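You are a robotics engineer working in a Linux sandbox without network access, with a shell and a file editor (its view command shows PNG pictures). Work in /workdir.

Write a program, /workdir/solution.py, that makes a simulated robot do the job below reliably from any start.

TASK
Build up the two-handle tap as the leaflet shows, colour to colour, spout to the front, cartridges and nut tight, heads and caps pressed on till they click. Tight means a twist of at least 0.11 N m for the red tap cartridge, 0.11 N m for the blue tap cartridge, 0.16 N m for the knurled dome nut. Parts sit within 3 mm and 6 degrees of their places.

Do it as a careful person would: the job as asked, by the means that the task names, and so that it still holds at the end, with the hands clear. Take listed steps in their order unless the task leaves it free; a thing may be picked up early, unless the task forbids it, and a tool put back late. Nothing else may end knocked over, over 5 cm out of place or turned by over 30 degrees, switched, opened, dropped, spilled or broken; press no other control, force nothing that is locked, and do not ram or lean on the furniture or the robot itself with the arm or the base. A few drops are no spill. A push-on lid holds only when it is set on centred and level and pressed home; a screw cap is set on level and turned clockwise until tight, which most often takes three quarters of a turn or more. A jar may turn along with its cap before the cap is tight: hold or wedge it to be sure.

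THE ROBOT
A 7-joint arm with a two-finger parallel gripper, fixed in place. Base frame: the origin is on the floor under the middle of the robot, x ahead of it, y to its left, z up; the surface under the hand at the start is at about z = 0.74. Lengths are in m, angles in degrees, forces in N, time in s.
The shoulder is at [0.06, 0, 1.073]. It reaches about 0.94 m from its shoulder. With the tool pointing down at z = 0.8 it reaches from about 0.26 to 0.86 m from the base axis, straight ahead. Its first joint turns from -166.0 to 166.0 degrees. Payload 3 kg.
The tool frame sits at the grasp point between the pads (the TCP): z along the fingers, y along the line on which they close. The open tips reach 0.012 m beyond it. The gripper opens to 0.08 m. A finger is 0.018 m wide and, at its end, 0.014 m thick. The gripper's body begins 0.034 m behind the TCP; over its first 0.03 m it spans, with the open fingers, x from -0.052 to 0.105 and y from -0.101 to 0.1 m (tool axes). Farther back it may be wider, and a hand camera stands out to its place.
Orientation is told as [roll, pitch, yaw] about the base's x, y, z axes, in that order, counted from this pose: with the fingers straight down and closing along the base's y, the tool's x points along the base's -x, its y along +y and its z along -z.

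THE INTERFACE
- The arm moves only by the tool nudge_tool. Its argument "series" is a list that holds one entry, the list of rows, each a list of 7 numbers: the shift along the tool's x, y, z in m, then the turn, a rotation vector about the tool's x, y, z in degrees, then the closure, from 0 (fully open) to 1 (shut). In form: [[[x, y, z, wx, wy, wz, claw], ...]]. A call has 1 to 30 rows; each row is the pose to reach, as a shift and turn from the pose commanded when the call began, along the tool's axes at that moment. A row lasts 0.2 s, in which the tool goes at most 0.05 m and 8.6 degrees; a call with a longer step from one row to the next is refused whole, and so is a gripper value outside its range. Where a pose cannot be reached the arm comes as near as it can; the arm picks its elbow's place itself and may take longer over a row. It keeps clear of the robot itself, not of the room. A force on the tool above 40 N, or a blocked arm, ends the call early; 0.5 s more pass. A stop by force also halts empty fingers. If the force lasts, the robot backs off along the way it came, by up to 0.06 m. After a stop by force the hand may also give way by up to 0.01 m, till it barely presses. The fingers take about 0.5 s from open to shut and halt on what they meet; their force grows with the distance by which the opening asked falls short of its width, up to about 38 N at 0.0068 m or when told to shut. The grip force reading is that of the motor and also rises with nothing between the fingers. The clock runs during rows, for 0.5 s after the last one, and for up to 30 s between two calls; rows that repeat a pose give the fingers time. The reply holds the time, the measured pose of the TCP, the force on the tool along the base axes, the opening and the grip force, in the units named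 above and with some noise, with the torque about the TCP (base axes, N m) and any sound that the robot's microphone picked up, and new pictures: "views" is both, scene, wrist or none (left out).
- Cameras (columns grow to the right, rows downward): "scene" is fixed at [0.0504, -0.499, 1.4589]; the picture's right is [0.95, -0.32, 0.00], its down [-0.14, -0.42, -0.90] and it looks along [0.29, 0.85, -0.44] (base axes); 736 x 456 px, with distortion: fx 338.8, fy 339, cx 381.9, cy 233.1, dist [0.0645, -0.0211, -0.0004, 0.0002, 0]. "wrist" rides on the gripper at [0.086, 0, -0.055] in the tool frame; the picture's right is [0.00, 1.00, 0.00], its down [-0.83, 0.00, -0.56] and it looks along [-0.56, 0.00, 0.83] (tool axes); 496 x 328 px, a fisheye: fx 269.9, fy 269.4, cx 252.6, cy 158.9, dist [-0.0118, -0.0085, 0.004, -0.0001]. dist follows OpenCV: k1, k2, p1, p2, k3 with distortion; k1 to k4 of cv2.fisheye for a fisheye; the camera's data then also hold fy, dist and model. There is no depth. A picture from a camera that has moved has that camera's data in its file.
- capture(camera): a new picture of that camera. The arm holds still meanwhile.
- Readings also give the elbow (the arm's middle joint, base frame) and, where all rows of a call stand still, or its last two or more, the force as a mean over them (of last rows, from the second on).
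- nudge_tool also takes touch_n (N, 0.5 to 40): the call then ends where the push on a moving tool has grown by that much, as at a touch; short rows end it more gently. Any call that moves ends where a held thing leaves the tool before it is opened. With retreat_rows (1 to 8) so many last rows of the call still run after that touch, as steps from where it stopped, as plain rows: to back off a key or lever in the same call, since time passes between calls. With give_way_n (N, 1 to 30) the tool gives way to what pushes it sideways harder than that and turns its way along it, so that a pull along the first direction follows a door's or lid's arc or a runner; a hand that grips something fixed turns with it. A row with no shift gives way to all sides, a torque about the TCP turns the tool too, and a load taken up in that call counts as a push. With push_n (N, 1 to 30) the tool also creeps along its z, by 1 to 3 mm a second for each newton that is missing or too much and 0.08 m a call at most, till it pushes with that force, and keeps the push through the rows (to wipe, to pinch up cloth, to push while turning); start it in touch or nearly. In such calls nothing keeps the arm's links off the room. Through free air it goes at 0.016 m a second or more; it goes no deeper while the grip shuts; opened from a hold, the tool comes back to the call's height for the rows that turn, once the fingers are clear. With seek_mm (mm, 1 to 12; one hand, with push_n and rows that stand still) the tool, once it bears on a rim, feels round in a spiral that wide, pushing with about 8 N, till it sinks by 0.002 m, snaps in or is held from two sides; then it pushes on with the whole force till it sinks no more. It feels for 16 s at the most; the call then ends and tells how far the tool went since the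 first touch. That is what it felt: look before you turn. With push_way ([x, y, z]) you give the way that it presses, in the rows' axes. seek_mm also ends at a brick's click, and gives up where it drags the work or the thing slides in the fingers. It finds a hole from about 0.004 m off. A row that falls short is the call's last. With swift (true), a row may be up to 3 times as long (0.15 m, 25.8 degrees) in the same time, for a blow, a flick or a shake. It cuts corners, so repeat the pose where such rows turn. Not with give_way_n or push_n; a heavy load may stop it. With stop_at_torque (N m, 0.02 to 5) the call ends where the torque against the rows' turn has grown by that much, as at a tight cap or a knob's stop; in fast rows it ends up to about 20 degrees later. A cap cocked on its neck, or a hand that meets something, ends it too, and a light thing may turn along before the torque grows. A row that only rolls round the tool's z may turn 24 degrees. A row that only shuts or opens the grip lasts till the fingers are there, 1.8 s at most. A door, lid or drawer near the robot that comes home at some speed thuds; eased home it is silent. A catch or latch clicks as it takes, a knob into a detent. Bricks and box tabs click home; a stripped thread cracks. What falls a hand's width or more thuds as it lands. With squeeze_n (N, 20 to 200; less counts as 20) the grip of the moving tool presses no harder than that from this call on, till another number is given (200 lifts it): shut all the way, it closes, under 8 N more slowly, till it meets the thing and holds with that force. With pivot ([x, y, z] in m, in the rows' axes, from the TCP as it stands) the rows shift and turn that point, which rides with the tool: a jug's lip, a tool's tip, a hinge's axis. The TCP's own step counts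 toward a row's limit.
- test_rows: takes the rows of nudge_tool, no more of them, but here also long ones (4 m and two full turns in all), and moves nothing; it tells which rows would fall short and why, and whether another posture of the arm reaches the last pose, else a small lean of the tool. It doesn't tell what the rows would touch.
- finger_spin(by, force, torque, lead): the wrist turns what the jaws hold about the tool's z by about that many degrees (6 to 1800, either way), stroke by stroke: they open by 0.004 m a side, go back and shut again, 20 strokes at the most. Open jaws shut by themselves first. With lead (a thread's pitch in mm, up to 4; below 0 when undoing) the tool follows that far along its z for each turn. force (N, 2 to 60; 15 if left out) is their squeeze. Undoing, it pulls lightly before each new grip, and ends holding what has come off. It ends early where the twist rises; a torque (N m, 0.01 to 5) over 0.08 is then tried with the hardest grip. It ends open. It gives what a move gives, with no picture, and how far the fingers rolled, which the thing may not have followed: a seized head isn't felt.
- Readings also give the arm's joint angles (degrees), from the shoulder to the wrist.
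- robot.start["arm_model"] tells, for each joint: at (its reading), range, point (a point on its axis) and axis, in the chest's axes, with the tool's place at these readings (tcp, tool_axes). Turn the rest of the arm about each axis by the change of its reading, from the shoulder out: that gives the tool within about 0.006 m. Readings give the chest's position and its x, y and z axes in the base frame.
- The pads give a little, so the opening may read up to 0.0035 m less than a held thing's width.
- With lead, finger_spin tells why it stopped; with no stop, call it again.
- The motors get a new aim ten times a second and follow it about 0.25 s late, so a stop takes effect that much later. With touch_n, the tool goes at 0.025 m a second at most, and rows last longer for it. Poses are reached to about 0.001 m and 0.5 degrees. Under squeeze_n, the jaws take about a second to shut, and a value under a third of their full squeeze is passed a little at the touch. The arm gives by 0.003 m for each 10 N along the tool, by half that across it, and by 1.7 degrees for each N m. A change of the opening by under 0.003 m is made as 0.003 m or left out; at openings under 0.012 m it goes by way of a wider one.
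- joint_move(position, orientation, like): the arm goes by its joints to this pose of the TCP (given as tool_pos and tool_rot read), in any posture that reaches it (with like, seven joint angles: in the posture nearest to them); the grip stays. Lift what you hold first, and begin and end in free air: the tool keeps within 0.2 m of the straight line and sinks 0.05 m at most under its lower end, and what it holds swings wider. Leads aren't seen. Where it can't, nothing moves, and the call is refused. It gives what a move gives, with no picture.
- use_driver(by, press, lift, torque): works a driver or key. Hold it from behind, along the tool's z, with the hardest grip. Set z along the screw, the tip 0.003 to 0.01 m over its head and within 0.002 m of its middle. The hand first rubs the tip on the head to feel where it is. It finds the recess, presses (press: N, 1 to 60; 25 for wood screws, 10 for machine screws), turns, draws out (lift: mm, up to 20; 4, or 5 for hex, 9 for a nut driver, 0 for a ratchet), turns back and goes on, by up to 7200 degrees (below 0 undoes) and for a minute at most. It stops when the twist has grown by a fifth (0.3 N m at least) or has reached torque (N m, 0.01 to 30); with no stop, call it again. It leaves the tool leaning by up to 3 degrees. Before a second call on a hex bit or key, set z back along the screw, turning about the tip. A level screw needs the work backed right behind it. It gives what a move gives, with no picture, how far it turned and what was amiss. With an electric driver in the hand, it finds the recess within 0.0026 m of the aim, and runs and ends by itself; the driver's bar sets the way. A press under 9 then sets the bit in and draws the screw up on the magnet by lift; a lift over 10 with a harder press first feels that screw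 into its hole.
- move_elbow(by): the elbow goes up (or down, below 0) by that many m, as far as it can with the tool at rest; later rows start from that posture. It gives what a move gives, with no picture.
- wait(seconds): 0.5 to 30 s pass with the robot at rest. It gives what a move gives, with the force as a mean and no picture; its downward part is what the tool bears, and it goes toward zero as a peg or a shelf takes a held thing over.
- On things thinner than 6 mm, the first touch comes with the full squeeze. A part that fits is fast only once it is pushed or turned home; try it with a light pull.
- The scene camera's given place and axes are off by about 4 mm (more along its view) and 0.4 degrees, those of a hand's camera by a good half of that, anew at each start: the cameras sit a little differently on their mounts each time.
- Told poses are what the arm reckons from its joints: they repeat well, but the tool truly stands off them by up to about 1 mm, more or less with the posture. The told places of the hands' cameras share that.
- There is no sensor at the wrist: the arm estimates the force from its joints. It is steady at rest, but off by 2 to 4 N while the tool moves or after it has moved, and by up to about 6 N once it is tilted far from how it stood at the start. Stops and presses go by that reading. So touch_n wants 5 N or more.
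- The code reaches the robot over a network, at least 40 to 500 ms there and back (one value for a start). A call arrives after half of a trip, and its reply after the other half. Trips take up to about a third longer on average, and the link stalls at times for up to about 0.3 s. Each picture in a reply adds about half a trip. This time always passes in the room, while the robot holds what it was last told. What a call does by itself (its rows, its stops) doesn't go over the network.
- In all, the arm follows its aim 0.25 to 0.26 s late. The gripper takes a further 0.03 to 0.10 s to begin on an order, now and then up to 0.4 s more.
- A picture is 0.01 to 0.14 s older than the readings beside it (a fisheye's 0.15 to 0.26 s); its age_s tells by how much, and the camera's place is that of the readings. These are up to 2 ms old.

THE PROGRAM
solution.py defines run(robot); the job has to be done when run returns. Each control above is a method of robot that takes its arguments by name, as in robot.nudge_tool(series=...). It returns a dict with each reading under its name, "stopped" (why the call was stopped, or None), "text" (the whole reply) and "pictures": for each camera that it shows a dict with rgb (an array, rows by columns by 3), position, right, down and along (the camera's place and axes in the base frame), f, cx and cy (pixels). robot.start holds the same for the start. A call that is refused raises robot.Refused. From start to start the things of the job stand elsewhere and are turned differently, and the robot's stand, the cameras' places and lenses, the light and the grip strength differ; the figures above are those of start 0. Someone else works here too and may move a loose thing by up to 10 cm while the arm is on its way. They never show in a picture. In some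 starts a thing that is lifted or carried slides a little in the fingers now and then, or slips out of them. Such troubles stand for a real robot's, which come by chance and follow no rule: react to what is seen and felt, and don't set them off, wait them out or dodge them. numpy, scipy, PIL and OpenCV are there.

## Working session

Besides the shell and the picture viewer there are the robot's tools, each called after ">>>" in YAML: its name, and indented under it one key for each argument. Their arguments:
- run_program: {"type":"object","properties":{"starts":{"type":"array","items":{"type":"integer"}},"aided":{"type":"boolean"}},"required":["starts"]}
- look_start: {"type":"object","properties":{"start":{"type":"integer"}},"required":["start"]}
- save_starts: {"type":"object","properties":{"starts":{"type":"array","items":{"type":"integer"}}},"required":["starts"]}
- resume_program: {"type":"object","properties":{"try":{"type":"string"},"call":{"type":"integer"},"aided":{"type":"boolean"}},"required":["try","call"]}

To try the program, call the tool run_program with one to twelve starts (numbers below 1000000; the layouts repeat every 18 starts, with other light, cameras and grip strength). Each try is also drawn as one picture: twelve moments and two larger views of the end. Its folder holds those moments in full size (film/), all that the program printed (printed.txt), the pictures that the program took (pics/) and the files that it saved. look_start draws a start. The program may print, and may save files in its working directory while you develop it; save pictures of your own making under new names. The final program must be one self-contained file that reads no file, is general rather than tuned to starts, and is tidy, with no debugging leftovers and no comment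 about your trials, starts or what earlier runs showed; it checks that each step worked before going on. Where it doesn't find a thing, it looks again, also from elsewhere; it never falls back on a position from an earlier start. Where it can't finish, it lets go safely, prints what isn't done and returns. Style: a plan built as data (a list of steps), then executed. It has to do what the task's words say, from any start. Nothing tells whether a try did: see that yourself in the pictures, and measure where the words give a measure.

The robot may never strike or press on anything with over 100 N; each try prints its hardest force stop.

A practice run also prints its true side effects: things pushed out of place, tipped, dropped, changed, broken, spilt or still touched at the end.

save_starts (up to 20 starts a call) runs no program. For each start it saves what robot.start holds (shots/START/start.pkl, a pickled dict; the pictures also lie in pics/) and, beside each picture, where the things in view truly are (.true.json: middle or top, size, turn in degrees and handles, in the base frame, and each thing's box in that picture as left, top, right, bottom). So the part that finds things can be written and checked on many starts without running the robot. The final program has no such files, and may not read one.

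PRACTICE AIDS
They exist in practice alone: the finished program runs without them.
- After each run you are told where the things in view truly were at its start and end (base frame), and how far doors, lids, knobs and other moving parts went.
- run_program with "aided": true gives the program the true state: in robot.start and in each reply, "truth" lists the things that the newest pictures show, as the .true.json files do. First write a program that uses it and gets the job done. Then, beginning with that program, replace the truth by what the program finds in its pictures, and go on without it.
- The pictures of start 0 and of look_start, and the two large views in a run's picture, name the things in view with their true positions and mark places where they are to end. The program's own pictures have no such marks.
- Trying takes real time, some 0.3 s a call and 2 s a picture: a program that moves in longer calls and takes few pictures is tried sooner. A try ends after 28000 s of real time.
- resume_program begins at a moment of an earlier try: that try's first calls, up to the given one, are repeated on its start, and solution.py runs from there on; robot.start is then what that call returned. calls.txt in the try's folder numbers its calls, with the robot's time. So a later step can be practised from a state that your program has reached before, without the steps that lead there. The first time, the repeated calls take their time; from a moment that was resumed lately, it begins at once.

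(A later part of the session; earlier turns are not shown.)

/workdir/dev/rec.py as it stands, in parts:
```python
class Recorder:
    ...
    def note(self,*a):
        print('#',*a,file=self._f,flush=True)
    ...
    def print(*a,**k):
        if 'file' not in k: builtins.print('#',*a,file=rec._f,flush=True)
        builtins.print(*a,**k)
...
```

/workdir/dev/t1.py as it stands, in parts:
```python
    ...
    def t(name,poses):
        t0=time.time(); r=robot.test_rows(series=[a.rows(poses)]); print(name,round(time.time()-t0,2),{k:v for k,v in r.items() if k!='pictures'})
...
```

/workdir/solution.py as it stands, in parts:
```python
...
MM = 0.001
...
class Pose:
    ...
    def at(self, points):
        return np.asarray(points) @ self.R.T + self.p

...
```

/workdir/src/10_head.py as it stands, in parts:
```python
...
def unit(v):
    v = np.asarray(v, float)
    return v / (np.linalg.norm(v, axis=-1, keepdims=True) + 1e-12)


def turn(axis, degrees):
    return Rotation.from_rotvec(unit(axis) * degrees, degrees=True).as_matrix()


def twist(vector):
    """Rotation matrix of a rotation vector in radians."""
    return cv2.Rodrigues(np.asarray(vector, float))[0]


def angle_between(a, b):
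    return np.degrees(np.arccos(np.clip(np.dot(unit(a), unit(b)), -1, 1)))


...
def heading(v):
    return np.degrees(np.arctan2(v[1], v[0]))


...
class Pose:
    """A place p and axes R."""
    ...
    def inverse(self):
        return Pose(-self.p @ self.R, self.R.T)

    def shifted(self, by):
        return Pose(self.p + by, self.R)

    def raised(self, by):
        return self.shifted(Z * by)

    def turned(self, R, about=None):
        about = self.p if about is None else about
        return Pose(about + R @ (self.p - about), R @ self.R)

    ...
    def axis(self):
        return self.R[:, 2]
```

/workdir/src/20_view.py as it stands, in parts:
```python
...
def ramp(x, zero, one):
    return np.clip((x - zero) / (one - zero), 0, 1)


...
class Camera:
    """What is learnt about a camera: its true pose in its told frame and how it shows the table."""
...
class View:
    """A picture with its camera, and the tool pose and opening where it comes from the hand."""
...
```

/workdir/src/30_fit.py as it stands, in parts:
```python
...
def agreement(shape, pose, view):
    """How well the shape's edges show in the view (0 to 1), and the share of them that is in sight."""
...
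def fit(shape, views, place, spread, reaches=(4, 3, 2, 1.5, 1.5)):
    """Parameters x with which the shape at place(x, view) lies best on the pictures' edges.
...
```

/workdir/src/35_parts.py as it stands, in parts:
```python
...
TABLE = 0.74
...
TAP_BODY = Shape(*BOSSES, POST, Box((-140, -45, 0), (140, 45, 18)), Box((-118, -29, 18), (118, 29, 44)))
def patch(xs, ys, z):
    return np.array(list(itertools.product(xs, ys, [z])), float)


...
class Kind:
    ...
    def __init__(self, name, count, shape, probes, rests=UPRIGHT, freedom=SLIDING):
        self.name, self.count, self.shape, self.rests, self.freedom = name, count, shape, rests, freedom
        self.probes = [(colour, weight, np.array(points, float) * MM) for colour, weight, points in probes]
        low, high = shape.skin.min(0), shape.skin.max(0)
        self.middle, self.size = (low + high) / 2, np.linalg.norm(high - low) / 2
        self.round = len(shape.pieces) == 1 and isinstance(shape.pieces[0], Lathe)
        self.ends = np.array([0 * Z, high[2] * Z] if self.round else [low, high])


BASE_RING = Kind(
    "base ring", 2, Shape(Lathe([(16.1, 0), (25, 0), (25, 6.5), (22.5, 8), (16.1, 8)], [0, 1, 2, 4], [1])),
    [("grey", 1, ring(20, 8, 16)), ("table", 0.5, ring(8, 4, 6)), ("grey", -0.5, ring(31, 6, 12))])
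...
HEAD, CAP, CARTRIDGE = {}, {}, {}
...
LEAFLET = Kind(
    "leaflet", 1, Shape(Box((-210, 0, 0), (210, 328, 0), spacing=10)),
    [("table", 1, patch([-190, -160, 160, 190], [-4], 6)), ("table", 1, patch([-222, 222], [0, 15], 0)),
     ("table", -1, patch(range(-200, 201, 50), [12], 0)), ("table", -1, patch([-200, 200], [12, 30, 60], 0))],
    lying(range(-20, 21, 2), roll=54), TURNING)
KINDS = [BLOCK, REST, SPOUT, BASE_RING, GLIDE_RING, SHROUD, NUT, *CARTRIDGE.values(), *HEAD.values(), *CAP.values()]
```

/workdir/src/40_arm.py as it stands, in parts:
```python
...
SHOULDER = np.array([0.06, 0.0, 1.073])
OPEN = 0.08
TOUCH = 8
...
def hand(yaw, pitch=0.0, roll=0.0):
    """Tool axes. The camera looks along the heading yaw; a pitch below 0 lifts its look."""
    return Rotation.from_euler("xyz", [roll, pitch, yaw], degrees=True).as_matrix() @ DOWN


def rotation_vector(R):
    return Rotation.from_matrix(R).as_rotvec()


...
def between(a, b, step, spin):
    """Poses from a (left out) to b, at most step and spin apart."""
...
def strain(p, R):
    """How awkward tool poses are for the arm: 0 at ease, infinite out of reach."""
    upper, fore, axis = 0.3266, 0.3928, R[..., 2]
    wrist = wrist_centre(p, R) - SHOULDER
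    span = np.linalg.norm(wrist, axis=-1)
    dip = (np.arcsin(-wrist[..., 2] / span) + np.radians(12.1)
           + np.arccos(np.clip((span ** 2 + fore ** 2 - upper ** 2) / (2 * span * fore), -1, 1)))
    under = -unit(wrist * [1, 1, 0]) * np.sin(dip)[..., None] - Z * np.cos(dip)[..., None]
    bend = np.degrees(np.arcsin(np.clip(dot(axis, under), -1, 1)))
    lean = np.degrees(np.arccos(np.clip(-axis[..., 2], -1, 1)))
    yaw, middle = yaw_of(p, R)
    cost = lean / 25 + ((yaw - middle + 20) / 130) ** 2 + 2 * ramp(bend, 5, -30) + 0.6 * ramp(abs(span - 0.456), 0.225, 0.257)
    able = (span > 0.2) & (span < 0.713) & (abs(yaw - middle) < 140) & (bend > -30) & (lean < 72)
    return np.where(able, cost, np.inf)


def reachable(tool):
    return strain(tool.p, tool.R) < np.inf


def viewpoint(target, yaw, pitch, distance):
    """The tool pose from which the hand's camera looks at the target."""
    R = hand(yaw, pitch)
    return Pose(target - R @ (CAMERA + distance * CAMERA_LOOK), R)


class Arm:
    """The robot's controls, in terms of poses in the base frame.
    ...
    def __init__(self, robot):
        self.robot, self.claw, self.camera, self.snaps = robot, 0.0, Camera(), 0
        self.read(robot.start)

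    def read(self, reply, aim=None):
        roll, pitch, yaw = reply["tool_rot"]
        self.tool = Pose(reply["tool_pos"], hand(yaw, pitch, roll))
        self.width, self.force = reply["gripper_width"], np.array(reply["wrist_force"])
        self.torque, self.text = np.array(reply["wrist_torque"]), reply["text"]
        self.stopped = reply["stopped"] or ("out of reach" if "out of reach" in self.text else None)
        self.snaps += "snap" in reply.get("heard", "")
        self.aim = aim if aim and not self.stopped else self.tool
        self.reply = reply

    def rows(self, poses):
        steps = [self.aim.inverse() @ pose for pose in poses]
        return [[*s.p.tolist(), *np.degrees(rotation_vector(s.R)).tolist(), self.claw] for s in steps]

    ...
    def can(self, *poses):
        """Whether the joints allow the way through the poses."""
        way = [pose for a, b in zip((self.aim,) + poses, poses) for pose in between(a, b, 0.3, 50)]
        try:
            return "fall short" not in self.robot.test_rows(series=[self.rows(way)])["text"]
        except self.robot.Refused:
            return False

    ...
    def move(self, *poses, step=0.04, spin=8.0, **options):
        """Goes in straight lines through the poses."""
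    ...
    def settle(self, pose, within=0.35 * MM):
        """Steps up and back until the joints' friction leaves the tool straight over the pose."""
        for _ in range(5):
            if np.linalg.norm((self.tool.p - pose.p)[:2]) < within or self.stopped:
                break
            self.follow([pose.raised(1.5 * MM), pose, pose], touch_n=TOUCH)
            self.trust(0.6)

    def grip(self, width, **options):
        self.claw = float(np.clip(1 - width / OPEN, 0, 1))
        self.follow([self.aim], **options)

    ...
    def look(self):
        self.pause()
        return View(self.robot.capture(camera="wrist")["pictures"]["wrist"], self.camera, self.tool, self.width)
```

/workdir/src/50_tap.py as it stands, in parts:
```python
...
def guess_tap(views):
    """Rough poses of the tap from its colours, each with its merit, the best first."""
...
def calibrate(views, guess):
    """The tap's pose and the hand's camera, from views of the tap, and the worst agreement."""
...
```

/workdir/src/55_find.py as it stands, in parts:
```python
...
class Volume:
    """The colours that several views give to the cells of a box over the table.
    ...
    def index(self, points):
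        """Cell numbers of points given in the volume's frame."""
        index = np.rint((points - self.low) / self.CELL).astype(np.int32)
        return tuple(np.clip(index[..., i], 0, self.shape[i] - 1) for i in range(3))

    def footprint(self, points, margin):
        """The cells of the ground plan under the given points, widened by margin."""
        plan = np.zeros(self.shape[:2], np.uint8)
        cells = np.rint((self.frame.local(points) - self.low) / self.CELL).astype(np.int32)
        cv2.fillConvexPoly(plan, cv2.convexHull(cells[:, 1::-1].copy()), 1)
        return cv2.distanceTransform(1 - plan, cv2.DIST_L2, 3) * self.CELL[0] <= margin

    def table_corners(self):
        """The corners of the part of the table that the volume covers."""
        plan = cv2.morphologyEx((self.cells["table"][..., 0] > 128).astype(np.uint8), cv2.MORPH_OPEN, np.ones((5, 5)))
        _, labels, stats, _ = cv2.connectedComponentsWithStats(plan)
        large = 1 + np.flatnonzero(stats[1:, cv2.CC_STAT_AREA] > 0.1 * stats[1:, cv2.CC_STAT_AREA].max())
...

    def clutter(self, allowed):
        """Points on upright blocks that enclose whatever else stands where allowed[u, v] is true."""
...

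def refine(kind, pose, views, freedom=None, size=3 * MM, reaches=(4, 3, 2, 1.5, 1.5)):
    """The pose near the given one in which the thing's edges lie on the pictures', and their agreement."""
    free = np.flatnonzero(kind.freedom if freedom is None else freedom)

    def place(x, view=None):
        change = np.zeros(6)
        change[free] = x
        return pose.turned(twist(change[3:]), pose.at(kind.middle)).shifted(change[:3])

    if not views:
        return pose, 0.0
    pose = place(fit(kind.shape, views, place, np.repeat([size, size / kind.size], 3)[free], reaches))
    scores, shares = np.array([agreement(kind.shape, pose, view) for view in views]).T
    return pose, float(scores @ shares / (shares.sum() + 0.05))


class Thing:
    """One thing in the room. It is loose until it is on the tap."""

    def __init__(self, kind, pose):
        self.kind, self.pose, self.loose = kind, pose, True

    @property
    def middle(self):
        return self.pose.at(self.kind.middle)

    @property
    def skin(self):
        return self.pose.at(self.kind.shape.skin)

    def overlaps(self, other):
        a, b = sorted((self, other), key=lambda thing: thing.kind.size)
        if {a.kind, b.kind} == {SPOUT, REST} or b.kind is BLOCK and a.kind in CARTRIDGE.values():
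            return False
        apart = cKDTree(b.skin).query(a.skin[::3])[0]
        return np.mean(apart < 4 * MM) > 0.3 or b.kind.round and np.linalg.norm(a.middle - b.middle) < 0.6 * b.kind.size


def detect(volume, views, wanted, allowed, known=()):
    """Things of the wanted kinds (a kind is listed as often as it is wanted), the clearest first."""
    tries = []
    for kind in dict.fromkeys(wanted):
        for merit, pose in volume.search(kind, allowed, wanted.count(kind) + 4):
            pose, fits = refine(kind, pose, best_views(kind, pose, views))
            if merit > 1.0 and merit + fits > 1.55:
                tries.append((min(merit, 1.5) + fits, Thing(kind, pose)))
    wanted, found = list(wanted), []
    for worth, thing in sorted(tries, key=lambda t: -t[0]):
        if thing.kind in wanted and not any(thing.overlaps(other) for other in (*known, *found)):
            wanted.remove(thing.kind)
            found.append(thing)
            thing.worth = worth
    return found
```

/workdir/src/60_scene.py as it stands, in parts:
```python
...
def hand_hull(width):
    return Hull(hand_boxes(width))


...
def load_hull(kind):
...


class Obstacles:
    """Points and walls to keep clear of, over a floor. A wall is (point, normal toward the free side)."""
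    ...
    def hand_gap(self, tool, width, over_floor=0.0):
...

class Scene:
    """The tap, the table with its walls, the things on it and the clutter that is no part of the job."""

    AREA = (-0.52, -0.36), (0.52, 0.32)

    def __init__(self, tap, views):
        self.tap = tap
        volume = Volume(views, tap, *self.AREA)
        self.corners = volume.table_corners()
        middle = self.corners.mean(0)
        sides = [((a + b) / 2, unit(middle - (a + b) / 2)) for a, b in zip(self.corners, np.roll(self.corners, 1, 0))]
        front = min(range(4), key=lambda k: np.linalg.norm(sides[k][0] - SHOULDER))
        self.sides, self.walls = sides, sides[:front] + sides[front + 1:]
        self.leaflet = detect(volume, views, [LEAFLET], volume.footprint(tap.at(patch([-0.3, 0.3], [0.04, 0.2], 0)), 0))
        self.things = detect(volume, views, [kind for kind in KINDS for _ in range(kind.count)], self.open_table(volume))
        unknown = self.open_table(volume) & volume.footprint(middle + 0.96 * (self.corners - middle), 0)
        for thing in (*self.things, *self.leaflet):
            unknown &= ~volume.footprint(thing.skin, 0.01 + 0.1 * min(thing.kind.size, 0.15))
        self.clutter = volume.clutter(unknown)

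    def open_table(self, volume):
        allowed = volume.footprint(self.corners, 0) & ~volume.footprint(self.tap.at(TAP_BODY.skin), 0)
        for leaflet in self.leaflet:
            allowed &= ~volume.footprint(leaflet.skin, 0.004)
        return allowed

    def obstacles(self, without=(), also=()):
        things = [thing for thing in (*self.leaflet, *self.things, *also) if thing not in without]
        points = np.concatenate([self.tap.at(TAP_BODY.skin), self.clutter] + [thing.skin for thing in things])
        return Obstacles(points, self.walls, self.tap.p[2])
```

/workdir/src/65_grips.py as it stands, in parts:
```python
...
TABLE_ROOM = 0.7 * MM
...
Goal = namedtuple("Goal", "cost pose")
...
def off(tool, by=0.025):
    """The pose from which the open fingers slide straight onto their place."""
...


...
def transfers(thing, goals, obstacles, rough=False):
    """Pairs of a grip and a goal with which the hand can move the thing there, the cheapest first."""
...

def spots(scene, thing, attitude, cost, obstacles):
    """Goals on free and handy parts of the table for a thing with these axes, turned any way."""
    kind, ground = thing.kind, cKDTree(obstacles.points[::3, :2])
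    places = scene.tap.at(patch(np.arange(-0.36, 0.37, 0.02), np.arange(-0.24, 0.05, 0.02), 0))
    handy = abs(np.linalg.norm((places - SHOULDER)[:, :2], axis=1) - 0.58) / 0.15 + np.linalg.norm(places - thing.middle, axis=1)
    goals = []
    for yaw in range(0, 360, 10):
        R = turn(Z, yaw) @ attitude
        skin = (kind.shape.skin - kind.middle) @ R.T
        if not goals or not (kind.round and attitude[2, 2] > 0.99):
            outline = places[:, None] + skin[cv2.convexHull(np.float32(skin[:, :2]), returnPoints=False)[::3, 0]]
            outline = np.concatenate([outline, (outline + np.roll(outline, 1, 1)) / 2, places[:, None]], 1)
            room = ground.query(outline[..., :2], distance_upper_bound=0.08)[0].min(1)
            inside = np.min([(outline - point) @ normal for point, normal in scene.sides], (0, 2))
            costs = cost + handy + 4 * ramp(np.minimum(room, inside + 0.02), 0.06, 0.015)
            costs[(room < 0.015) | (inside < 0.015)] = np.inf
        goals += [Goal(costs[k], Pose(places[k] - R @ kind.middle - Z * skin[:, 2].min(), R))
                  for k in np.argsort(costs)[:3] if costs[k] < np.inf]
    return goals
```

```bash
cd /workdir; python - <<'E'
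s=open('src/40_arm.py').read()
s=s.replace("cost = lean / 25 + ((yaw - middle + 20) / 130) ** 2 + 2 * ramp(bend, 5, -30) + 0.6 * ramp(abs(span - 0.456), 0.225, 0.257)",
"""cost = (lean / 25 + 2 * ramp(lean, 50, 72) + ((yaw - middle + 20) / 130) ** 2 + 2 * ramp(bend, 5, -30)
            + 0.6 * ramp(abs(span - 0.456), 0.225, 0.257))""")
s=s.replace('''        self.robot, self.claw, self.camera, self.snaps = robot, 0.0, Camera(), 0
''','''        self.robot, self.opening, self.camera, self.snaps = robot, OPEN, Camera(), 0
''')
s=s.replace('''        return [[*s.p.tolist(), *np.degrees(rotation_vector(s.R)).tolist(), self.claw] for s in steps]''',
'''        claw = float(np.clip(1 - self.opening / OPEN, 0, 1))
        return [[*s.p.tolist(), *np.degrees(rotation_vector(s.R)).tolist(), claw] for s in steps]''')
s=s.replace('''    def grip(self, width, **options):
        self.claw = float(np.clip(1 - width / OPEN, 0, 1))
''','''    def grip(self, opening, **options):
        self.opening = min(opening, OPEN)
''')
s=s.replace("        self.reply = reply\n","")
open('src/40_arm.py','w').write(s)

s=open('src/55_find.py').read()
a=s.index('def refine'); b=s.index('class Thing')
s=s[:a]+'''def refine(kind, pose, views, changes=None, reaches=(4, 3, 2, 1.5, 1.5)):
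    """The pose near the given one in which the thing's edges lie on the pictures', and their agreement.

    changes are the shifts and turns, six numbers each and of their likely size, that the pose may need.
    """
    changes = kind.changes if changes is None else np.array(changes)

    def place(x, view=None):
        change = x @ changes
        return pose.turned(twist(change[3:]), pose.at(kind.middle)).shifted(change[:3])

    if not views:
        return pose, 0.0
    pose = place(fit(kind.shape, views, place, np.ones(len(changes)), reaches))
    scores, shares = np.array([agreement(kind.shape, pose, view) for view in views]).T
    return pose, float(scores @ shares / (shares.sum() + 0.05))


'''+s[b:]
s=s.replace("            thing.worth = worth\n","").replace("for worth, thing in sorted(tries","for _, thing in sorted(tries")
open('src/55_find.py','w').write(s)
s=open('src/35_parts.py').read()
s=s.replace('''        self.round = len(''','''        self.changes = np.diag(np.repeat([3 * MM, 3 * MM / self.size], 3))[np.flatnonzero(freedom)]
        self.round = len(''')
open('src/35_parts.py','w').write(s)

s=open('src/60_scene.py').read()
a=s.index('class Scene')
s=s[:a]+'''class Scene:
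    """The tap, the table with its walls, the things on it and the clutter that is no part of the job."""

    AREA = (-0.52, -0.36), (0.52, 0.32)

    def __init__(self, tap):
        self.tap, self.sides, self.walls, self.leaflet, self.things = tap, [], [], [], []
        self.clutter = np.zeros((0, 3))

    def update(self, views):
        """Maps anew all that isn't on the tap; returns the kinds that were not found."""
        volume = Volume(views, self.tap, *self.AREA)
        if not self.sides:
            self.corners = volume.table_corners()
            self.sides = [((a + b) / 2, unit(self.corners.mean(0) - (a + b) / 2))
                          for a, b in zip(self.corners, np.roll(self.corners, 1, 0))]
            self.walls = sorted(self.sides, key=lambda side: np.linalg.norm(side[0] - SHOULDER))[1:]
        behind = volume.footprint(self.tap.at(patch([-0.3, 0.3], [0.04, 0.2], 0)), 0)
        self.leaflet = detect(volume, views, [LEAFLET], behind) or self.leaflet
        free = volume.footprint(self.corners, 0) & ~volume.footprint(self.tap.at(TAP_BODY.skin), 0)
        for leaflet in self.leaflet:
            free &= ~volume.footprint(leaflet.skin, 0.004)
        self.things = [thing for thing in self.things if not thing.loose]
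        self.things += detect(volume, views, self.missing(), free, self.things)
        middle = self.corners.mean(0)
        free &= volume.footprint(middle + [0.97, 0.97, 1] * (self.corners - middle), 0)
        for thing in (*self.things, *self.leaflet):
            free &= ~volume.footprint(thing.skin, 0.01 + 0.1 * min(thing.kind.size, 0.15))
        self.clutter = volume.clutter(free)

    def missing(self):
        return [kind for kind in KINDS for _ in range(kind.count - sum(thing.kind is kind for thing in self.things))]

    def loose(self, kind):
        return [thing for thing in self.things if thing.kind is kind and thing.loose]

    def obstacles(self, without=(), also=()):
        things = [thing for thing in (*self.leaflet, *self.things, *also) if thing not in without]
        points = np.concatenate([self.tap.at(TAP_BODY.skin), self.clutter] + [thing.skin for thing in things])
        return Obstacles(points, self.walls, self.tap.p[2])
'''
s=s.replace('Maps anew all that isn\'t on the tap; returns the kinds that were not found.','Maps anew all that isn\'t on the tap.')
open('src/60_scene.py','w').write(s)

s=open('src/65_grips.py').read()
a=s.index('def spots')
s=s[:a]+'''def spots(scene, thing, attitude, obstacles, count=3):
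    """Goals on free and handy parts of the table for a thing with these axes, turned any way."""
    kind, ground = thing.kind, cKDTree(obstacles.points[::3, :2])
    places = scene.tap.at(patch(np.arange(-0.36, 0.37, 0.02), np.arange(-0.24, 0.05, 0.02), 0))
    handy = (abs(np.linalg.norm((places - SHOULDER)[:, :2], axis=1) - 0.58) / 0.15
             + np.linalg.norm(places - thing.middle, axis=1))
    stands, goals = kind.round and attitude[2, 2] > 0.99, []
    for yaw in range(0, 360, 10 if stands else 30):
        R = turn(Z, yaw) @ attitude
        skin = (kind.shape.skin - kind.middle) @ R.T
        if not goals or not stands:
            outline = places[:, None] + skin[cv2.convexHull(np.float32(skin[:, :2]), returnPoints=False)[::2, 0]]
            outline = np.concatenate([outline, (outline + np.roll(outline, 1, 1)) / 2, places[:, None]], 1)
            room = ground.query(outline[..., :2], distance_upper_bound=0.08)[0].min(1)
            inside = np.min([(outline - point) @ normal for point, normal in scene.sides], (0, 2))
            costs = handy + 4 * ramp(np.minimum(room, inside + 0.02), 0.06, 0.015)
            best = []
            for k in np.argsort(costs):
                if min(room[k], inside[k]) > 0.015 and all(np.linalg.norm(places[k] - places[j]) > 0.07 for j in best):
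                    best.append(k)
        goals += [Goal(costs[k], Pose(places[k] - R @ kind.middle - Z * skin[:, 2].min(), R)) for k in best[:count]]
    return goals


def ease(thing, goals, obstacles):
    """The cost of the best way to fit a thing at one of the goals."""
    return next(transfers(thing, goals, obstacles), [np.inf])[0]
'''
open('src/65_grips.py','w').write(s)
E
cat > src/70_builder.py <<'E'


# ---------------------------------------------------------------- moving about and handling things

class Trouble(Exception):
    """Something did not go as planned; the message tells what."""


class Worker:
    """Moves the hand through the scene, looks at things, takes them and puts them down.

    load is the thing in the hand and hold its pose in the tool frame.
    """

    CLEAR, HEADROOM = 0.012, 0.062
    TAP_VIEWS = [(-60, 0, 0.22), (0, 12, 0.2), (45, 0, 0.2), (30, -20, 0.22), (-30, -20, 0.22)]
    TABLE_VIEWS = [(0.25, -0.05, -70, 5, 0.36), (0.25, -0.05, -15, 5, 0.36), (0.22, -0.12, -45, 28, 0.33),
                   (0, -0.17, 0, 25, 0.33), (-0.22, -0.17, 0, 25, 0.33), (-0.33, -0.1, 60, 15, 0.36),
                   (-0.33, 0.08, 35, 12, 0.39), (-0.3, 0.08, -10, 22, 0.39), (-0.3, -0.06, -55, 10, 0.38),
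                   (-0.1, -0.1, 0, 0, 0.38), (0, 0, 0, 0, 0.3)]

    def __init__(self, robot):
        self.arm, self.scene, self.load, self.hold, self.surveys = Arm(robot), None, None, None, 0

    def must(self, done, what):
        if not done:
            raise Trouble(f"{what} ({self.arm.stopped})" if self.arm.stopped else what)

    def room(self, tool, obstacles):
        """The gap round the hand and its load in flight."""
        gap = obstacles.hand_gap(tool, max(self.arm.opening, self.arm.width), self.HEADROOM)
        if self.load and gap > 0:
            gap = min(gap, obstacles.gap(tool @ self.hold, load_hull(self.load.kind), self.HEADROOM))
        return gap if reachable(tool) else -1.0

    def above(self, tool, obstacles):
        """The lowest pose straight over this one from which the hand can fly."""
        poses = [tool.raised(z) for z in np.arange(0, 0.2, 0.01)]
        return poses[np.argmax([min(self.room(pose, obstacles), self.CLEAR) // MM for pose in poses])]

    def route(self, start, end, obstacles):
        """The corners of a free way, or None."""
        clear = max(0, min(self.CLEAR, self.room(start, obstacles), self.room(end, obstacles)) - MM)
        out = unit((self.scene.tap.p - SHOULDER) * [1, 1, 0])
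        detours = [[], [Pose(SHOULDER + 0.5 * out, hand(heading(out) + 25))]]
        ways = [([end], max(clear, Obstacles.FAR - MM))]
        for detour, z in itertools.product(detours, np.arange(min(start.p[2], end.p[2]), TABLE + 0.42, 0.03)):
            high = [Pose([*pose.p[:2], z], pose.R) for pose in (start, *detour, end)]
            ways.append((high[int(z < start.p[2] + MM):len(high) - (z < end.p[2] + MM)] + [end], clear))
        asked = 0
        for corners, least in ways:
            poses = [pose for a, b in zip([start] + corners, corners) for pose in between(a, b, 0.015, 7)]
            if asked < 8 and all(self.room(pose, obstacles) >= least for pose in poses):
                asked += 1
                if self.arm.can(start, *corners):
                    return corners
        return None

    def goto(self, goal):
        """Feels its way up, flies over the goal and feels its way down to it."""
        arm, obstacles = self.arm, self.scene.obstacles([self.load])
        start, end = self.above(arm.aim, obstacles), self.above(goal, obstacles)
        corners = self.route(start, end, obstacles)
        self.must(corners, "there is no free way")
        if start.p[2] > arm.aim.p[2] + MM:
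            self.must(arm.move(start, touch_n=2.5 * TOUCH), "the hand could not rise")
        for corner in corners:
            self.must(arm.move(corner), "the hand was stopped in flight")
        if end.p[2] > goal.p[2] + MM:
            self.must(arm.move(goal, touch_n=TOUCH), "the hand met something on its way down")

    def look_at(self, target, yaw, pitch, distance):
        """A view of the target from about the given side, in a list; empty where the hand can't get there."""
        obstacles = self.scene.obstacles()
        for lifted in range(0, 40, 5):
            tool = viewpoint(target, yaw, pitch - lifted, distance)
            if self.room(tool, obstacles) >= self.CLEAR and self.arm.can(tool):
                self.goto(tool)
                return [self.arm.look()]
        return []

    def find_tap(self):
        """Finds the tap and calibrates the hand's camera on it."""
        arm = self.arm
        home, views = arm.aim, [View(picture) for picture in arm.robot.start["pictures"].values()]
        for yaw in (0, 60, -60, 120):
            if yaw:
                arm.move(Pose(home.p, hand(yaw, -15)), touch_n=2 * TOUCH)
                views.append(arm.look())
            for _, guess in guess_tap(views)[:2]:
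                tools = [viewpoint(guess.at(0.05 * Z), heading(guess.R[:, 1]), pitch, 0.3) for pitch in (0, -10, -20)]
                tools = [tool for tool in tools if reachable(tool)]
                if not tools or not arm.move(tools[0], touch_n=2 * TOUCH):
                    continue
                close = [arm.look()]
                merit, guess = (guess_tap(close) or [(0, None)])[0]
                if merit > 5:
                    self.scene = Scene(guess)
                    for side, pitch, distance in self.TAP_VIEWS:
                        close += self.look_at(guess.at(0.05 * Z), heading(guess.R[:, 1]) + side, pitch, distance)
                    self.scene.tap, arm.camera, worst = calibrate(close, guess_tap(close[:3])[0][1])
                    if worst > 0.45:
                        return
        raise Trouble("the tap was not found")

    def survey(self):
        """Maps the table, from somewhat other places each time."""
        tap, views = self.scene.tap, []
        aside = (0, 14, -14, 7, -7)[self.surveys % 5]
        self.surveys += 1
        self.arm.grip(OPEN)
        for u, v, side, pitch, distance in self.TABLE_VIEWS:
            views += self.look_at(tap.at([u, v, 0]), heading(tap.R[:, 1]) + side + aside, pitch, distance)
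        self.scene.update(views)

    def locate(self, thing, views):
        """Corrects the pose of a thing from close views."""
        pose, fits = refine(thing.kind, thing.pose, views, reaches=(8, 6, 4, 3, 2, 1.5, 1.5))
        self.must(fits > 0.2, f"the {thing.kind.name} is not where it was")
        thing.pose = pose

    def inspect(self, thing):
        """Views of a thing from several sides, by which its pose is corrected."""
        views = []
        for side in (-50, 10, 70):
            views += self.look_at(thing.middle, heading(thing.middle - SHOULDER) + side, 10, 0.15 + thing.kind.size)
        self.locate(thing, views)
        return views

    def choose(self, things, goals, rough=False):
        """The best thing to take, the grip for it and the goal to bring it to; None if there is no way."""
        ways = [zip(transfers(thing, goals, self.scene.obstacles([thing]), rough), itertools.repeat(thing)) for thing in things]
        for (_, grip, goal), thing in itertools.islice(heapq.merge(*ways, key=lambda way: way[0][0]), 30):
            there = goal.pose @ thing.pose.inverse() @ grip.tool
            if self.arm.can(grip.tool.raised(0.07), grip.tool, grip.tool.raised(0.07), there.raised(0.07), there):
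                return thing, grip, goal
        return None

    def take(self, thing, grip, views=()):
        """Looks at the thing once more from over its grip, and grips it."""
        arm, views, held = self.arm, list(views), thing.pose.inverse() @ grip.tool
        arm.grip(grip.opening)
        obstacles = self.scene.obstacles()
        ahead = self.above(grip.tool.shifted(0.09 * Z - 0.045 * grip.tool.R[:, 0]), obstacles)
        for tool in (ahead, self.above(off(grip.tool), obstacles)):
            if tool is not ahead or self.room(tool, obstacles) >= self.CLEAR:
                self.goto(tool)
                views.append(arm.look())
                self.locate(thing, views)
        tool = thing.pose @ held
        tool = tool.raised(max(0, obstacles.floor + TABLE_ROOM - tool.at(hand_hull(grip.opening).corners)[:, 2].min()))
        self.must(arm.move(off(tool).raised(0.01), off(tool), tool.shifted((off(tool).p - tool.p) / 4), touch_n=TOUCH)
                  and arm.move(tool, step=3 * MM, touch_n=TOUCH), f"the fingers met something over the {thing.kind.name}")
        arm.settle(tool)
        arm.grip(0, squeeze_n=200)
        self.must(abs(arm.width - grip.handle.width + 1.5 * MM) < 4 * MM, f"the fingers missed the {thing.kind.name}")
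        self.load, self.hold = thing, arm.tool.inverse() @ thing.pose
        self.hold.p[1] = held.inverse().p[1]

    def let_go(self):
        """Opens the fingers a little and draws them off what they held."""
        arm = self.arm
        if self.load:
            self.load.pose, self.load = arm.tool @ self.hold, None
        arm.grip(arm.width + 8 * MM)
        self.must(arm.move(off(arm.aim), touch_n=2 * TOUCH), "the fingers could not get clear")

    def put_down(self, pose):
        """Sets the load on the table."""
        tool = pose @ self.hold.inverse()
        self.goto(tool.raised(0.012))
        self.arm.move(tool.raised(-MM), step=3 * MM, touch_n=TOUCH - 2)
        thing = self.load
        self.let_go()
        thing.pose = pose
E
cat > src/80_plan.py <<'E'


# ---------------------------------------------------------------- building the tap

class Step(namedtuple("Step", "action kind u entry let_go seat twist", defaults=[0] * 6)):
    """u is the place along the tap. Heights are those of the part's foot over the table, in mm:
    where it first meets its guide, where the fingers leave it, and where it ends."""

    def pose(self, tap, height, swivel=0):
        return tap @ Pose([self.u * MM, 0, height * MM], turn(Z, swivel - 90))

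    def goals(self, tap):
        return [Goal(0, self.pose(tap, self.let_go, swivel)) for swivel in range(0, 360, 10 if self.kind.round else 360)]


class Builder(Worker):
    """The actions that the steps of the plan name."""

    def fetch(self, step):
        """Takes the step's part in a grip that can fit it; returns the pose to bring it to."""
        scene = self.scene
        if not scene.loose(step.kind):
            self.survey()
        things = scene.loose(step.kind)
        self.must(things, f"no {step.kind.name} is in sight")
        views = [] if things[0].kind.round and things[0].pose.axis[2] > 0.99 else self.inspect(things[0])
        choice = self.choose(things, step.goals(scene.tap))
        self.must(choice, "no grip")
        thing, grip, goal = choice
        self.take(thing, grip, views)
        return goal.pose

    def insert(self, step, pose):
        arm = self.arm
        tool = pose @ self.hold.inverse()
        start = tool.raised((step.entry - step.let_go + 4) * MM)
        self.goto(start)
        arm.settle(start)
        arm.move(tool.raised(-2 * MM), step=3 * MM, touch_n=TOUCH - 2)
        print(step.kind.name, "foot", ((arm.tool @ self.hold).p[2] - self.scene.tap.p[2]) / MM, arm.force)

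    def lay(self, step):
        pose = self.fetch(step)
        thing = self.load
        self.insert(step, pose)
        self.let_go()
        thing.pose, thing.loose = step.pose(self.scene.tap, step.seat), False


RED, BLUE = -90, 90
PLAN = [
    Step("lay", BASE_RING, RED, 59, 44, 44),
    Step("lay", BASE_RING, BLUE, 59, 44, 44),
    Step("lay", CARTRIDGE["blue"], BLUE, 59, 52, 52),
]


def run(robot):
    builder = Builder(robot)
    builder.find_tap()
    builder.survey()
    for step in PLAN:
        getattr(builder, step.action)(step)
E
cat > dev/hook.py <<'E'
DUMP=[]
TNAME={'shroud':'valve shroud','dome nut':'knurled dome nut','spout':'swivel spout','leaflet':'tap leaflet'}
for h in ('red','blue'): TNAME.update({f'{h} head':f'{h} tap head',f'{h} cap':f'{h} index cap',f'{h} cartridge':f'{h} tap cartridge'})
np.set_printoptions(precision=2,suppress=True,linewidth=200)
import time as _time,pickle as _pickle
_T0=_time.time()
def _pk(p): return (p.p,p.R)
def _state(w):
    sc=w.scene
    return dict(tap=_pk(sc.tap),mount=_pk(w.arm.camera.mount),tint=w.arm.camera.table_tint,corners=getattr(sc,'corners',None),sides=sc.sides,walls=sc.walls,clutter=sc.clutter,
        things=[(t.kind.name,t.pose.p,t.pose.R,t.loose) for t in sc.leaflet+sc.things],load=(sc.leaflet+sc.things).index(w.load) if w.load else None,hold=_pk(w.hold) if w.hold else None,opening=w.arm.opening)
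def _short(a):
    if isinstance(a,Thing): return a.kind.name
    if isinstance(a,Step): return f'{getattr(a.kind,"name","")}@{a.u}'
    if isinstance(a,Grip): return f'grip(c{a.cost:.1f} w{a.handle.width*1e3:.0f} lean{angle_between(a.tool.axis,-Z):.0f} roll{np.degrees(np.arcsin(a.tool.R[2,1])):.0f})'
    return ''
def _wrap(cls,name):
    f=getattr(cls,name,None)
    if f is None: return
    def g(self,*a,**k):
        r=self.arm.robot
        r.note(f'>> {name}',*map(_short,a),f'[{_time.time()-_T0:.0f}s]')
        if self.scene: DUMP.append((name,r._n,len(r._pics),[_short(x) for x in a],_state(self)))
        out=f(self,*a,**k)
        if self.scene: DUMP.append(('/'+name,r._n,len(r._pics),[_short(x) for x in a],_state(self)))
        return out
    setattr(cls,name,g)
for _n in 'find_tap survey inspect take let_go put_down insert lay screw_on click_on screw stage shove clear_front recover check_hold confirm'.split(): _wrap(Builder,_n)
_refine=refine
def refine(kind,pose,views,*a,**k):
    p,f=_refine(kind,pose,views,*a,**k)
    if k or a: print(f'  refine {kind.name} n{len(views)} fit {f:.2f} d{(p.at(kind.middle)-pose.at(kind.middle))*1e3} turn {np.degrees(np.linalg.norm(rotation_vector(p.R@pose.R.T))):.1f}',file=_NOTE[0]._f,flush=True)
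    return p,f
_NOTE=[None]; _init=Worker.__init__
def _newinit(self,robot):
    _NOTE[0]=robot; _init(self,robot)
Worker.__init__=_newinit
E
dev/mk.sh 99 dev/hook.py dev/rec.py
```

```text
1530 solution.py
```

>>> run_program:
  starts: [9]

```text
start 9: the program ran to its end; ended at 223 s after 161 calls; force stops 0; side effects: none; picture: runs/021_start9/film.png
truly, at the start (base frame, m): base ring middle [0.115, 0.661, 0.744], turned 121.0 degrees; valve shroud middle [0.104, 0.4, 0.756], turned -104.0 degrees; base ring middle [0.075, 0.508, 0.744], turned -149.0 degrees; valve shroud middle [0.192, 0.478, 0.756], turned -11.0 degrees; glide ring middle [0.414, 0.439, 0.742], turned 171.0 degrees; glide ring middle [0.516, 0.404, 0.742], turned 10.0 degrees; swivel spout middle [0.666, 0.502, 0.794], turned -10.0 degrees; red tap cartridge middle [0.215, 0.571, 0.77], turned 2.0 degrees; red tap head middle [0.356, 0.363, 0.754], turned 15.0 degrees; red index cap middle [0.298, 0.468, 0.747], turned 130.0 degrees; blue tap cartridge middle [0.155, 0.569, 0.77], turned 2.0 degrees; blue tap head middle [0.279, 0.392, 0.754], turned 11.0 degrees; blue index cap middle [0.352, 0.458, 0.747], turned -14.0 degrees; knurled dome nut middle [0.48, 0.464, 0.752], turned -96.0 degrees
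truly, at the end (base frame, m): base ring middle [0.311, 0.575, 0.788], turned -179.0 degrees; valve shroud middle [0.104, 0.4, 0.756], turned -104.0 degrees; base ring middle [0.49, 0.574, 0.788], turned 82.0 degrees; valve shroud middle [0.192, 0.478, 0.756], turned -11.0 degrees; glide ring middle [0.414, 0.439, 0.742], turned 171.0 degrees; glide ring middle [0.516, 0.404, 0.742], turned 10.0 degrees; swivel spout middle [0.666, 0.502, 0.794], turned -10.0 degrees; red tap cartridge middle [0.215, 0.571, 0.77], turned 2.0 degrees; red tap head middle [0.356, 0.363, 0.754], turned 15.0 degrees; red index cap middle [0.298, 0.468, 0.747], turned 130.0 degrees; blue tap cartridge middle [0.49, 0.575, 0.818], turned -45.0 degrees; blue tap head middle [0.279, 0.392, 0.754], turned 11.0 degrees; blue index cap middle [0.352, 0.458, 0.747], turned -14.0 degrees; knurled dome nut middle [0.48, 0.464, 0.752], turned -96.0 degrees; tap leaflet middle [0.393, 0.737, 0.873], turned -1.0 degrees; spout rest middle [0.666, 0.506, 0.763], turned -10.0 degrees
base ring foot 44.10105564055888 [0.3 0.8 1.3]
base ring foot 57.900285407272435 [-0.8 -0.6  0.3]
blue cartridge foot 55.60029243144926 [-1.1  0.4  0.1]
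```

```bash
cd /workdir; grep -n "" runs/021_start9/trace.txt | sed -n '/>> lay/,$p' | grep -v "test_rows\|capture\| wait " | cut -d: -f2- | sed 's/nudge_tool series=//; s/ j\[.*\]//' | cut -c1-230 | head -80; grep ">> " runs/021_start9/trace.txt
```

```text
# >> lay base ring@-90 [73s]
# >> take base ring grip(c0.8 w50 lean0 roll0)  [80s]
86 1rows claw0.25 t108.6 p[0.4009, 0.4924, 0.9333] r[0.2, 0.0, 90.0] F[-0.1, -0.3, 2.5] Tz0.01 w0.0601
88 9rows claw0.25 t111.7 p[0.1367, 0.7026, 0.8629] r[-0.5, 0.0, 65.0] F[-1.7, 0.4, 1.5] Tz-0.01 w0.0601 
  refine base ring n1 fit 0.52 d[-0.73 -0.3   0.  ] turn 0.0
92 2rows claw0.25 t115.4 p[0.1175, 0.661, 0.8171] r[-0.1, -0.1, 65.1] F[-1.4, 0.2, 1.8] Tz-0.08 w0.0601 
  refine base ring n2 fit 0.55 d[0.07 0.14 0.  ] turn 0.0
95 5rows claw0.25 touch_n=8 t120.9 p[0.1164, 0.6615, 0.7591] r[-0.1, 0.0, 65.1] F[-0.2, 1.0, 2.0] Tz0.0 w0.0601 
96 3rows claw0.25 touch_n=8 t122.3 p[0.1168, 0.6611, 0.7526] r[-0.1, 0.0, 65.1] F[-0.4, 0.5, 2.4] Tz0.08 w0.0601 
97 3rows claw0.25 touch_n=8 t123.8 p[0.1164, 0.6608, 0.7529] r[0.3, -0.2, 65.1] F[-0.1, 0.2, 2.0] Tz0.0 w0.0601 
98 1rows claw1.00 squeeze_n=200 t125.5 p[0.1164, 0.6608, 0.7528] r[0.3, -0.2, 65.1] F[0.0, 0.1, 1.9] Tz0.0 w0.0491
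# >> insert base ring@-90  [90s]
100 2rows claw1.00 touch_n=20.0 t129.6 p[0.1165, 0.6606, 0.8228] r[0.3, -0.2, 65.0] F[-1.0, 0.6, 0.9] Tz-0.14 w0.0491 
101 8rows claw1.00 t132.1 p[0.3101, 0.5737, 0.8261] r[0.4, -0.3, 124.9] F[-0.5, 0.4, 1.3] Tz0.05 w0.0491 
102 1rows claw1.00 touch_n=8 t133.4 p[0.3112, 0.5737, 0.816] r[0.4, -0.2, 125.2] F[-0.7, -0.2, 0.2] Tz0.03 w0.0491 
103 8rows claw1.00 touch_n=6 t136.1 p[0.3117, 0.5747, 0.7969] r[0.4, -0.2, 125.2] F[0.3, 0.8, 1.3] Tz-0.02 w0.0491 stopped in row 8: the force on the tool changed by as much as was asked; the commanded pose now lies on the row's l
# base ring foot 44.10105564055888 [0.3 0.8 1.3]
# >> let_go [98s]
104 1rows claw0.29 t137.3 p[0.3118, 0.5743, 0.7969] r[0.4, -0.2, 125.2] F[0.3, 1.7, 0.9] Tz0.07 w0.0569
105 1rows claw0.29 touch_n=16 t139.4 p[0.3116, 0.5739, 0.8215] r[0.4, -0.2, 125.1] F[-0.6, 0.2, 1.4] Tz-0.02 w0.0569 
# >> lay base ring@90 [99s]
# >> take base ring grip(c1.3 w50 lean5 roll0)  [101s]
107 1rows claw0.25 t142.1 p[0.3115, 0.5741, 0.8215] r[0.4, -0.2, 125.2] F[-0.5, 0.3, 1.4] Tz-0.03 w0.0601
109 8rows claw0.25 t145.2 p[0.0303, 0.5091, 0.8672] r[-0.1, -4.8, 178.1] F[-0.4, -0.2, 2.1] Tz-0.06 w0.0601 
  refine base ring n1 fit 0.57 d[-0.19  0.5   0.  ] turn 0.0
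113 2rows claw0.25 t148.7 p[0.0764, 0.5073, 0.849] r[-0.1, -4.8, 178.1] F[-1.1, 0.6, 1.2] Tz-0.12 w0.0601 
114 1rows claw0.25 t149.8 p[0.0771, 0.5078, 0.8192] r[0.2, -5.1, 178.0] F[-1.4, -0.3, 1.4] Tz-0.12 w0.0601 
  refine base ring n2 fit 0.57 d[-0.16 -0.05  0.  ] turn 0.0
117 5rows claw0.25 touch_n=8 t155.4 p[0.0764, 0.5076, 0.7593] r[0.2, -5.1, 178.0] F[0.0, -1.0, 2.7] Tz0.0 w0.0601 
118 2rows claw0.25 touch_n=8 t156.6 p[0.0765, 0.5077, 0.754] r[-0.1, -4.7, 178.0] F[-0.4, -1.2, 3.2] Tz0.02 w0.0601 
119 3rows claw0.25 touch_n=8 t158.0 p[0.0763, 0.5079, 0.7543] r[-0.1, -4.7, 178.0] F[-0.1, -1.1, 3.1] Tz-0.05 w0.0601 
120 1rows claw1.00 squeeze_n=200 t159.8 p[0.076, 0.508, 0.7538] r[0.1, -5.0, 178.0] F[-0.6, -1.1, 3.1] Tz-0.19 w0.0488
# >> insert base ring@90  [112s]
122 2rows claw1.00 touch_n=20.0 t163.9 p[0.0765, 0.508, 0.8233] r[0.1, -5.0, 178.0] F[0.2, 0.8, -0.1] Tz-0.1 w0.0488 
123 2rows claw1.00 t165.1 p[0.0767, 0.5074, 0.8838] r[0.1, -5.1, 177.9] F[-0.1, 0.1, 0.0] Tz-0.08 w0.0488 
124 17rows claw1.00 t169.4 p[0.4917, 0.5757, 0.8842] r[0.2, -5.2, 48.4] F[0.5, 0.1, 0.5] Tz-0.11 w0.0488 
125 2rows claw1.00 t170.6 p[0.4912, 0.5746, 0.8267] r[0.2, -5.3, 48.0] F[-1.1, -0.3, 1.5] Tz-0.09 w0.0488 
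126 1rows claw1.00 touch_n=8 t171.9 p[0.4912, 0.5744, 0.8164] r[0.2, -5.2, 48.0] F[-1.0, -0.7, 0.8] Tz-0.12 w0.0488 
127 3rows claw1.00 touch_n=8 t173.3 p[0.4908, 0.5744, 0.8173] r[0.3, -4.7, 48.0] F[-0.7, -0.5, 0.6] Tz-0.13 w0.0488 
128 3rows claw1.00 touch_n=8 t174.8 p[0.4912, 0.5742, 0.8169] r[-0.1, -5.0, 48.0] F[-0.2, -0.9, 0.4] Tz-0.2 w0.0488 
129 3rows claw1.00 touch_n=8 t176.2 p[0.4913, 0.573, 0.8168] r[-0.1, -5.0, 48.0] F[-0.5, -0.4, 0.6] Tz-0.02 w0.0488 
130 3rows claw1.00 touch_n=8 t177.7 p[0.4909, 0.5742, 0.8166] r[-0.1, -5.0, 48.0] F[-0.9, -1.3, 0.8] Tz0.01 w0.0488 
131 3rows claw1.00 touch_n=8 t179.1 p[0.492, 0.5735, 0.8167] r[0.4, -5.0, 47.9] F[-0.2, -1.4, 1.1] Tz-0.09 w0.0488 
132 7rows claw1.00 touch_n=6 t180.9 p[0.4911, 0.574, 0.8117] r[0.4, -5.0, 48.0] F[-0.8, -0.6, 0.3] Tz-0.07 w0.0488 stopped in row 4: the force on the tool changed by as much as was asked; the commanded pose now lies on the row's l
# base ring foot 57.900285407272435 [-0.8 -0.6  0.3]
# >> let_go [133s]
133 1rows claw0.29 t182.2 p[0.4919, 0.5733, 0.8117] r[0.4, -5.0, 48.0] F[-0.7, -0.8, 0.9] Tz-0.05 w0.0569
134 1rows claw0.29 touch_n=16 t184.0 p[0.4918, 0.5729, 0.8369] r[0.4, -5.0, 48.0] F[-0.8, -0.4, 0.2] Tz0.01 w0.0569 
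# >> lay blue cartridge@90 [135s]
# >> take blue cartridge grip(c0.3 w21 lean0 roll0)  [135s]
136 1rows claw0.61 t186.2 p[0.4918, 0.5729, 0.8367] r[0.4, -5.0, 48.0] F[-0.7, -0.4, 0.3] Tz0.01 w0.0308
138 2rows claw0.61 t187.8 p[0.4915, 0.5732, 0.8965] r[0.4, -5.0, 47.9] F[-0.7, 0.2, 0.1] Tz-0.05 w0.0308 
139 9rows claw0.61 t190.5 p[0.1417, 0.6095, 0.8964] r[-0.1, 0.2, 110.5] F[-1.3, -0.2, 1.6] Tz-0.1 w0.0308 
140 1rows claw0.61 t191.6 p[0.1419, 0.6099, 0.8647] r[-0.1, 0.1, 110.4] F[-0.3, 0.0, 1.6] Tz-0.17 w0.0308 
  refine blue cartridge n1 fit 0.59 d[-1.03  1.17  0.  ] turn 0.0
144 2rows claw0.61 t195.1 p[0.1576, 0.5669, 0.8304] r[-0.1, 0.0, 110.3] F[-1.3, -0.6, 1.6] Tz-0.05 w0.0308 
  refine blue cartridge n2 fit 0.58 d[ 0.22 -0.51  0.  ] turn 0.0
147 5rows claw0.61 touch_n=8 t200.2 p[0.1567, 0.5681, 0.7804] r[-0.1, 0.1, 110.4] F[-1.8, 0.5, 0.8] Tz0.05 w0.0308 
148 3rows claw0.61 touch_n=8 t201.7 p[0.1564, 0.5686, 0.7743] r[-0.1, 0.2, 110.4] F[-2.2, 0.1, 1.1] Tz0.04 w0.0308 
149 1rows claw1.00 squeeze_n=200 t202.9 p[0.1564, 0.5685, 0.7744] r[-0.1, 0.2, 110.4] F[-2.1, 0.1, 1.3] Tz0.04 w0.0207
# >> insert blue cartridge@90  [146s]
151 2rows claw1.00 touch_n=20.0 t206.6 p[0.1559, 0.568, 0.8338] r[-0.1, 0.2, 110.3] F[-0.7, 0.1, 1.6] Tz-0.16 w0.0207 
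152 2rows claw1.00 t207.8 p[0.1569, 0.5682, 0.895] r[-0.1, 0.2, 110.3] F[-1.6, 0.2, 0.9] Tz-0.11 w0.0207 
153 9rows claw1.00 t210.5 p[0.4915, 0.5734, 0.893] r[0.3, 0.1, 62.8] F[-1.8, 0.2, 0.8] Tz-0.04 w0.0207 
154 2rows claw1.00 t212.0 p[0.4915, 0.5731, 0.8438] r[0.3, 0.1, 62.8] F[-0.9, 0.8, 1.2] Tz-0.08 w0.0207 
155 1rows claw1.00 touch_n=8 t213.3 p[0.4911, 0.5729, 0.8332] r[-0.2, 0.3, 62.8] F[-0.6, 0.6, 0.5] Tz0.05 w0.0207 
156 3rows claw1.00 touch_n=8 t214.8 p[0.4915, 0.5734, 0.8339] r[-0.2, 0.3, 62.8] F[-0.7, 0.5, -0.4] Tz-0.05 w0.0207 
157 3rows claw1.00 touch_n=8 t216.3 p[0.491, 0.5741, 0.8347] r[-0.2, 0.3, 63.3] F[-0.6, 1.0, 0.1] Tz-0.09 w0.0207 
158 3rows claw1.00 touch_n=8 t217.8 p[0.4912, 0.5739, 0.834] r[-0.2, 0.3, 62.8] F[-0.5, 1.0, 0.0] Tz-0.1 w0.0207 
159 5rows claw1.00 touch_n=6 t219.7 p[0.4913, 0.5738, 0.827] r[-0.2, 0.3, 62.8] F[-1.1, 0.4, 0.1] Tz-0.01 w0.0207 stopped in row 5: the force on the tool changed by as much as was asked; the commanded pose now lies on the row's li
# blue cartridge foot 55.60029243144926 [-1.1  0.4  0.1]
# >> let_go [160s]
160 1rows claw0.64 t221.3 p[0.4914, 0.5738, 0.8273] r[0.3, 0.1, 62.8] F[-0.6, 1.0, 1.3] Tz0.03 w0.0285
161 1rows claw0.64 touch_n=16 t223.2 p[0.4911, 0.5738, 0.852] r[0.3, 0.1, 62.8] F[-1.9, -0.5, 0.8] Tz-0.1 w0.0285 
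# >> find_tap [0s]
# >> survey [27s]
# >> lay base ring@-90 [73s]
# >> take base ring grip(c0.8 w50 lean0 roll0)  [80s]
# >> insert base ring@-90  [90s]
# >> let_go [98s]
# >> lay base ring@90 [99s]
# >> take base ring grip(c1.3 w50 lean5 roll0)  [101s]
# >> insert base ring@90  [112s]
# >> let_go [133s]
# >> lay blue cartridge@90 [135s]
# >> take blue cartridge grip(c0.3 w21 lean0 roll0)  [135s]
# >> insert blue cartridge@90  [146s]
# >> let_go [160s]
```

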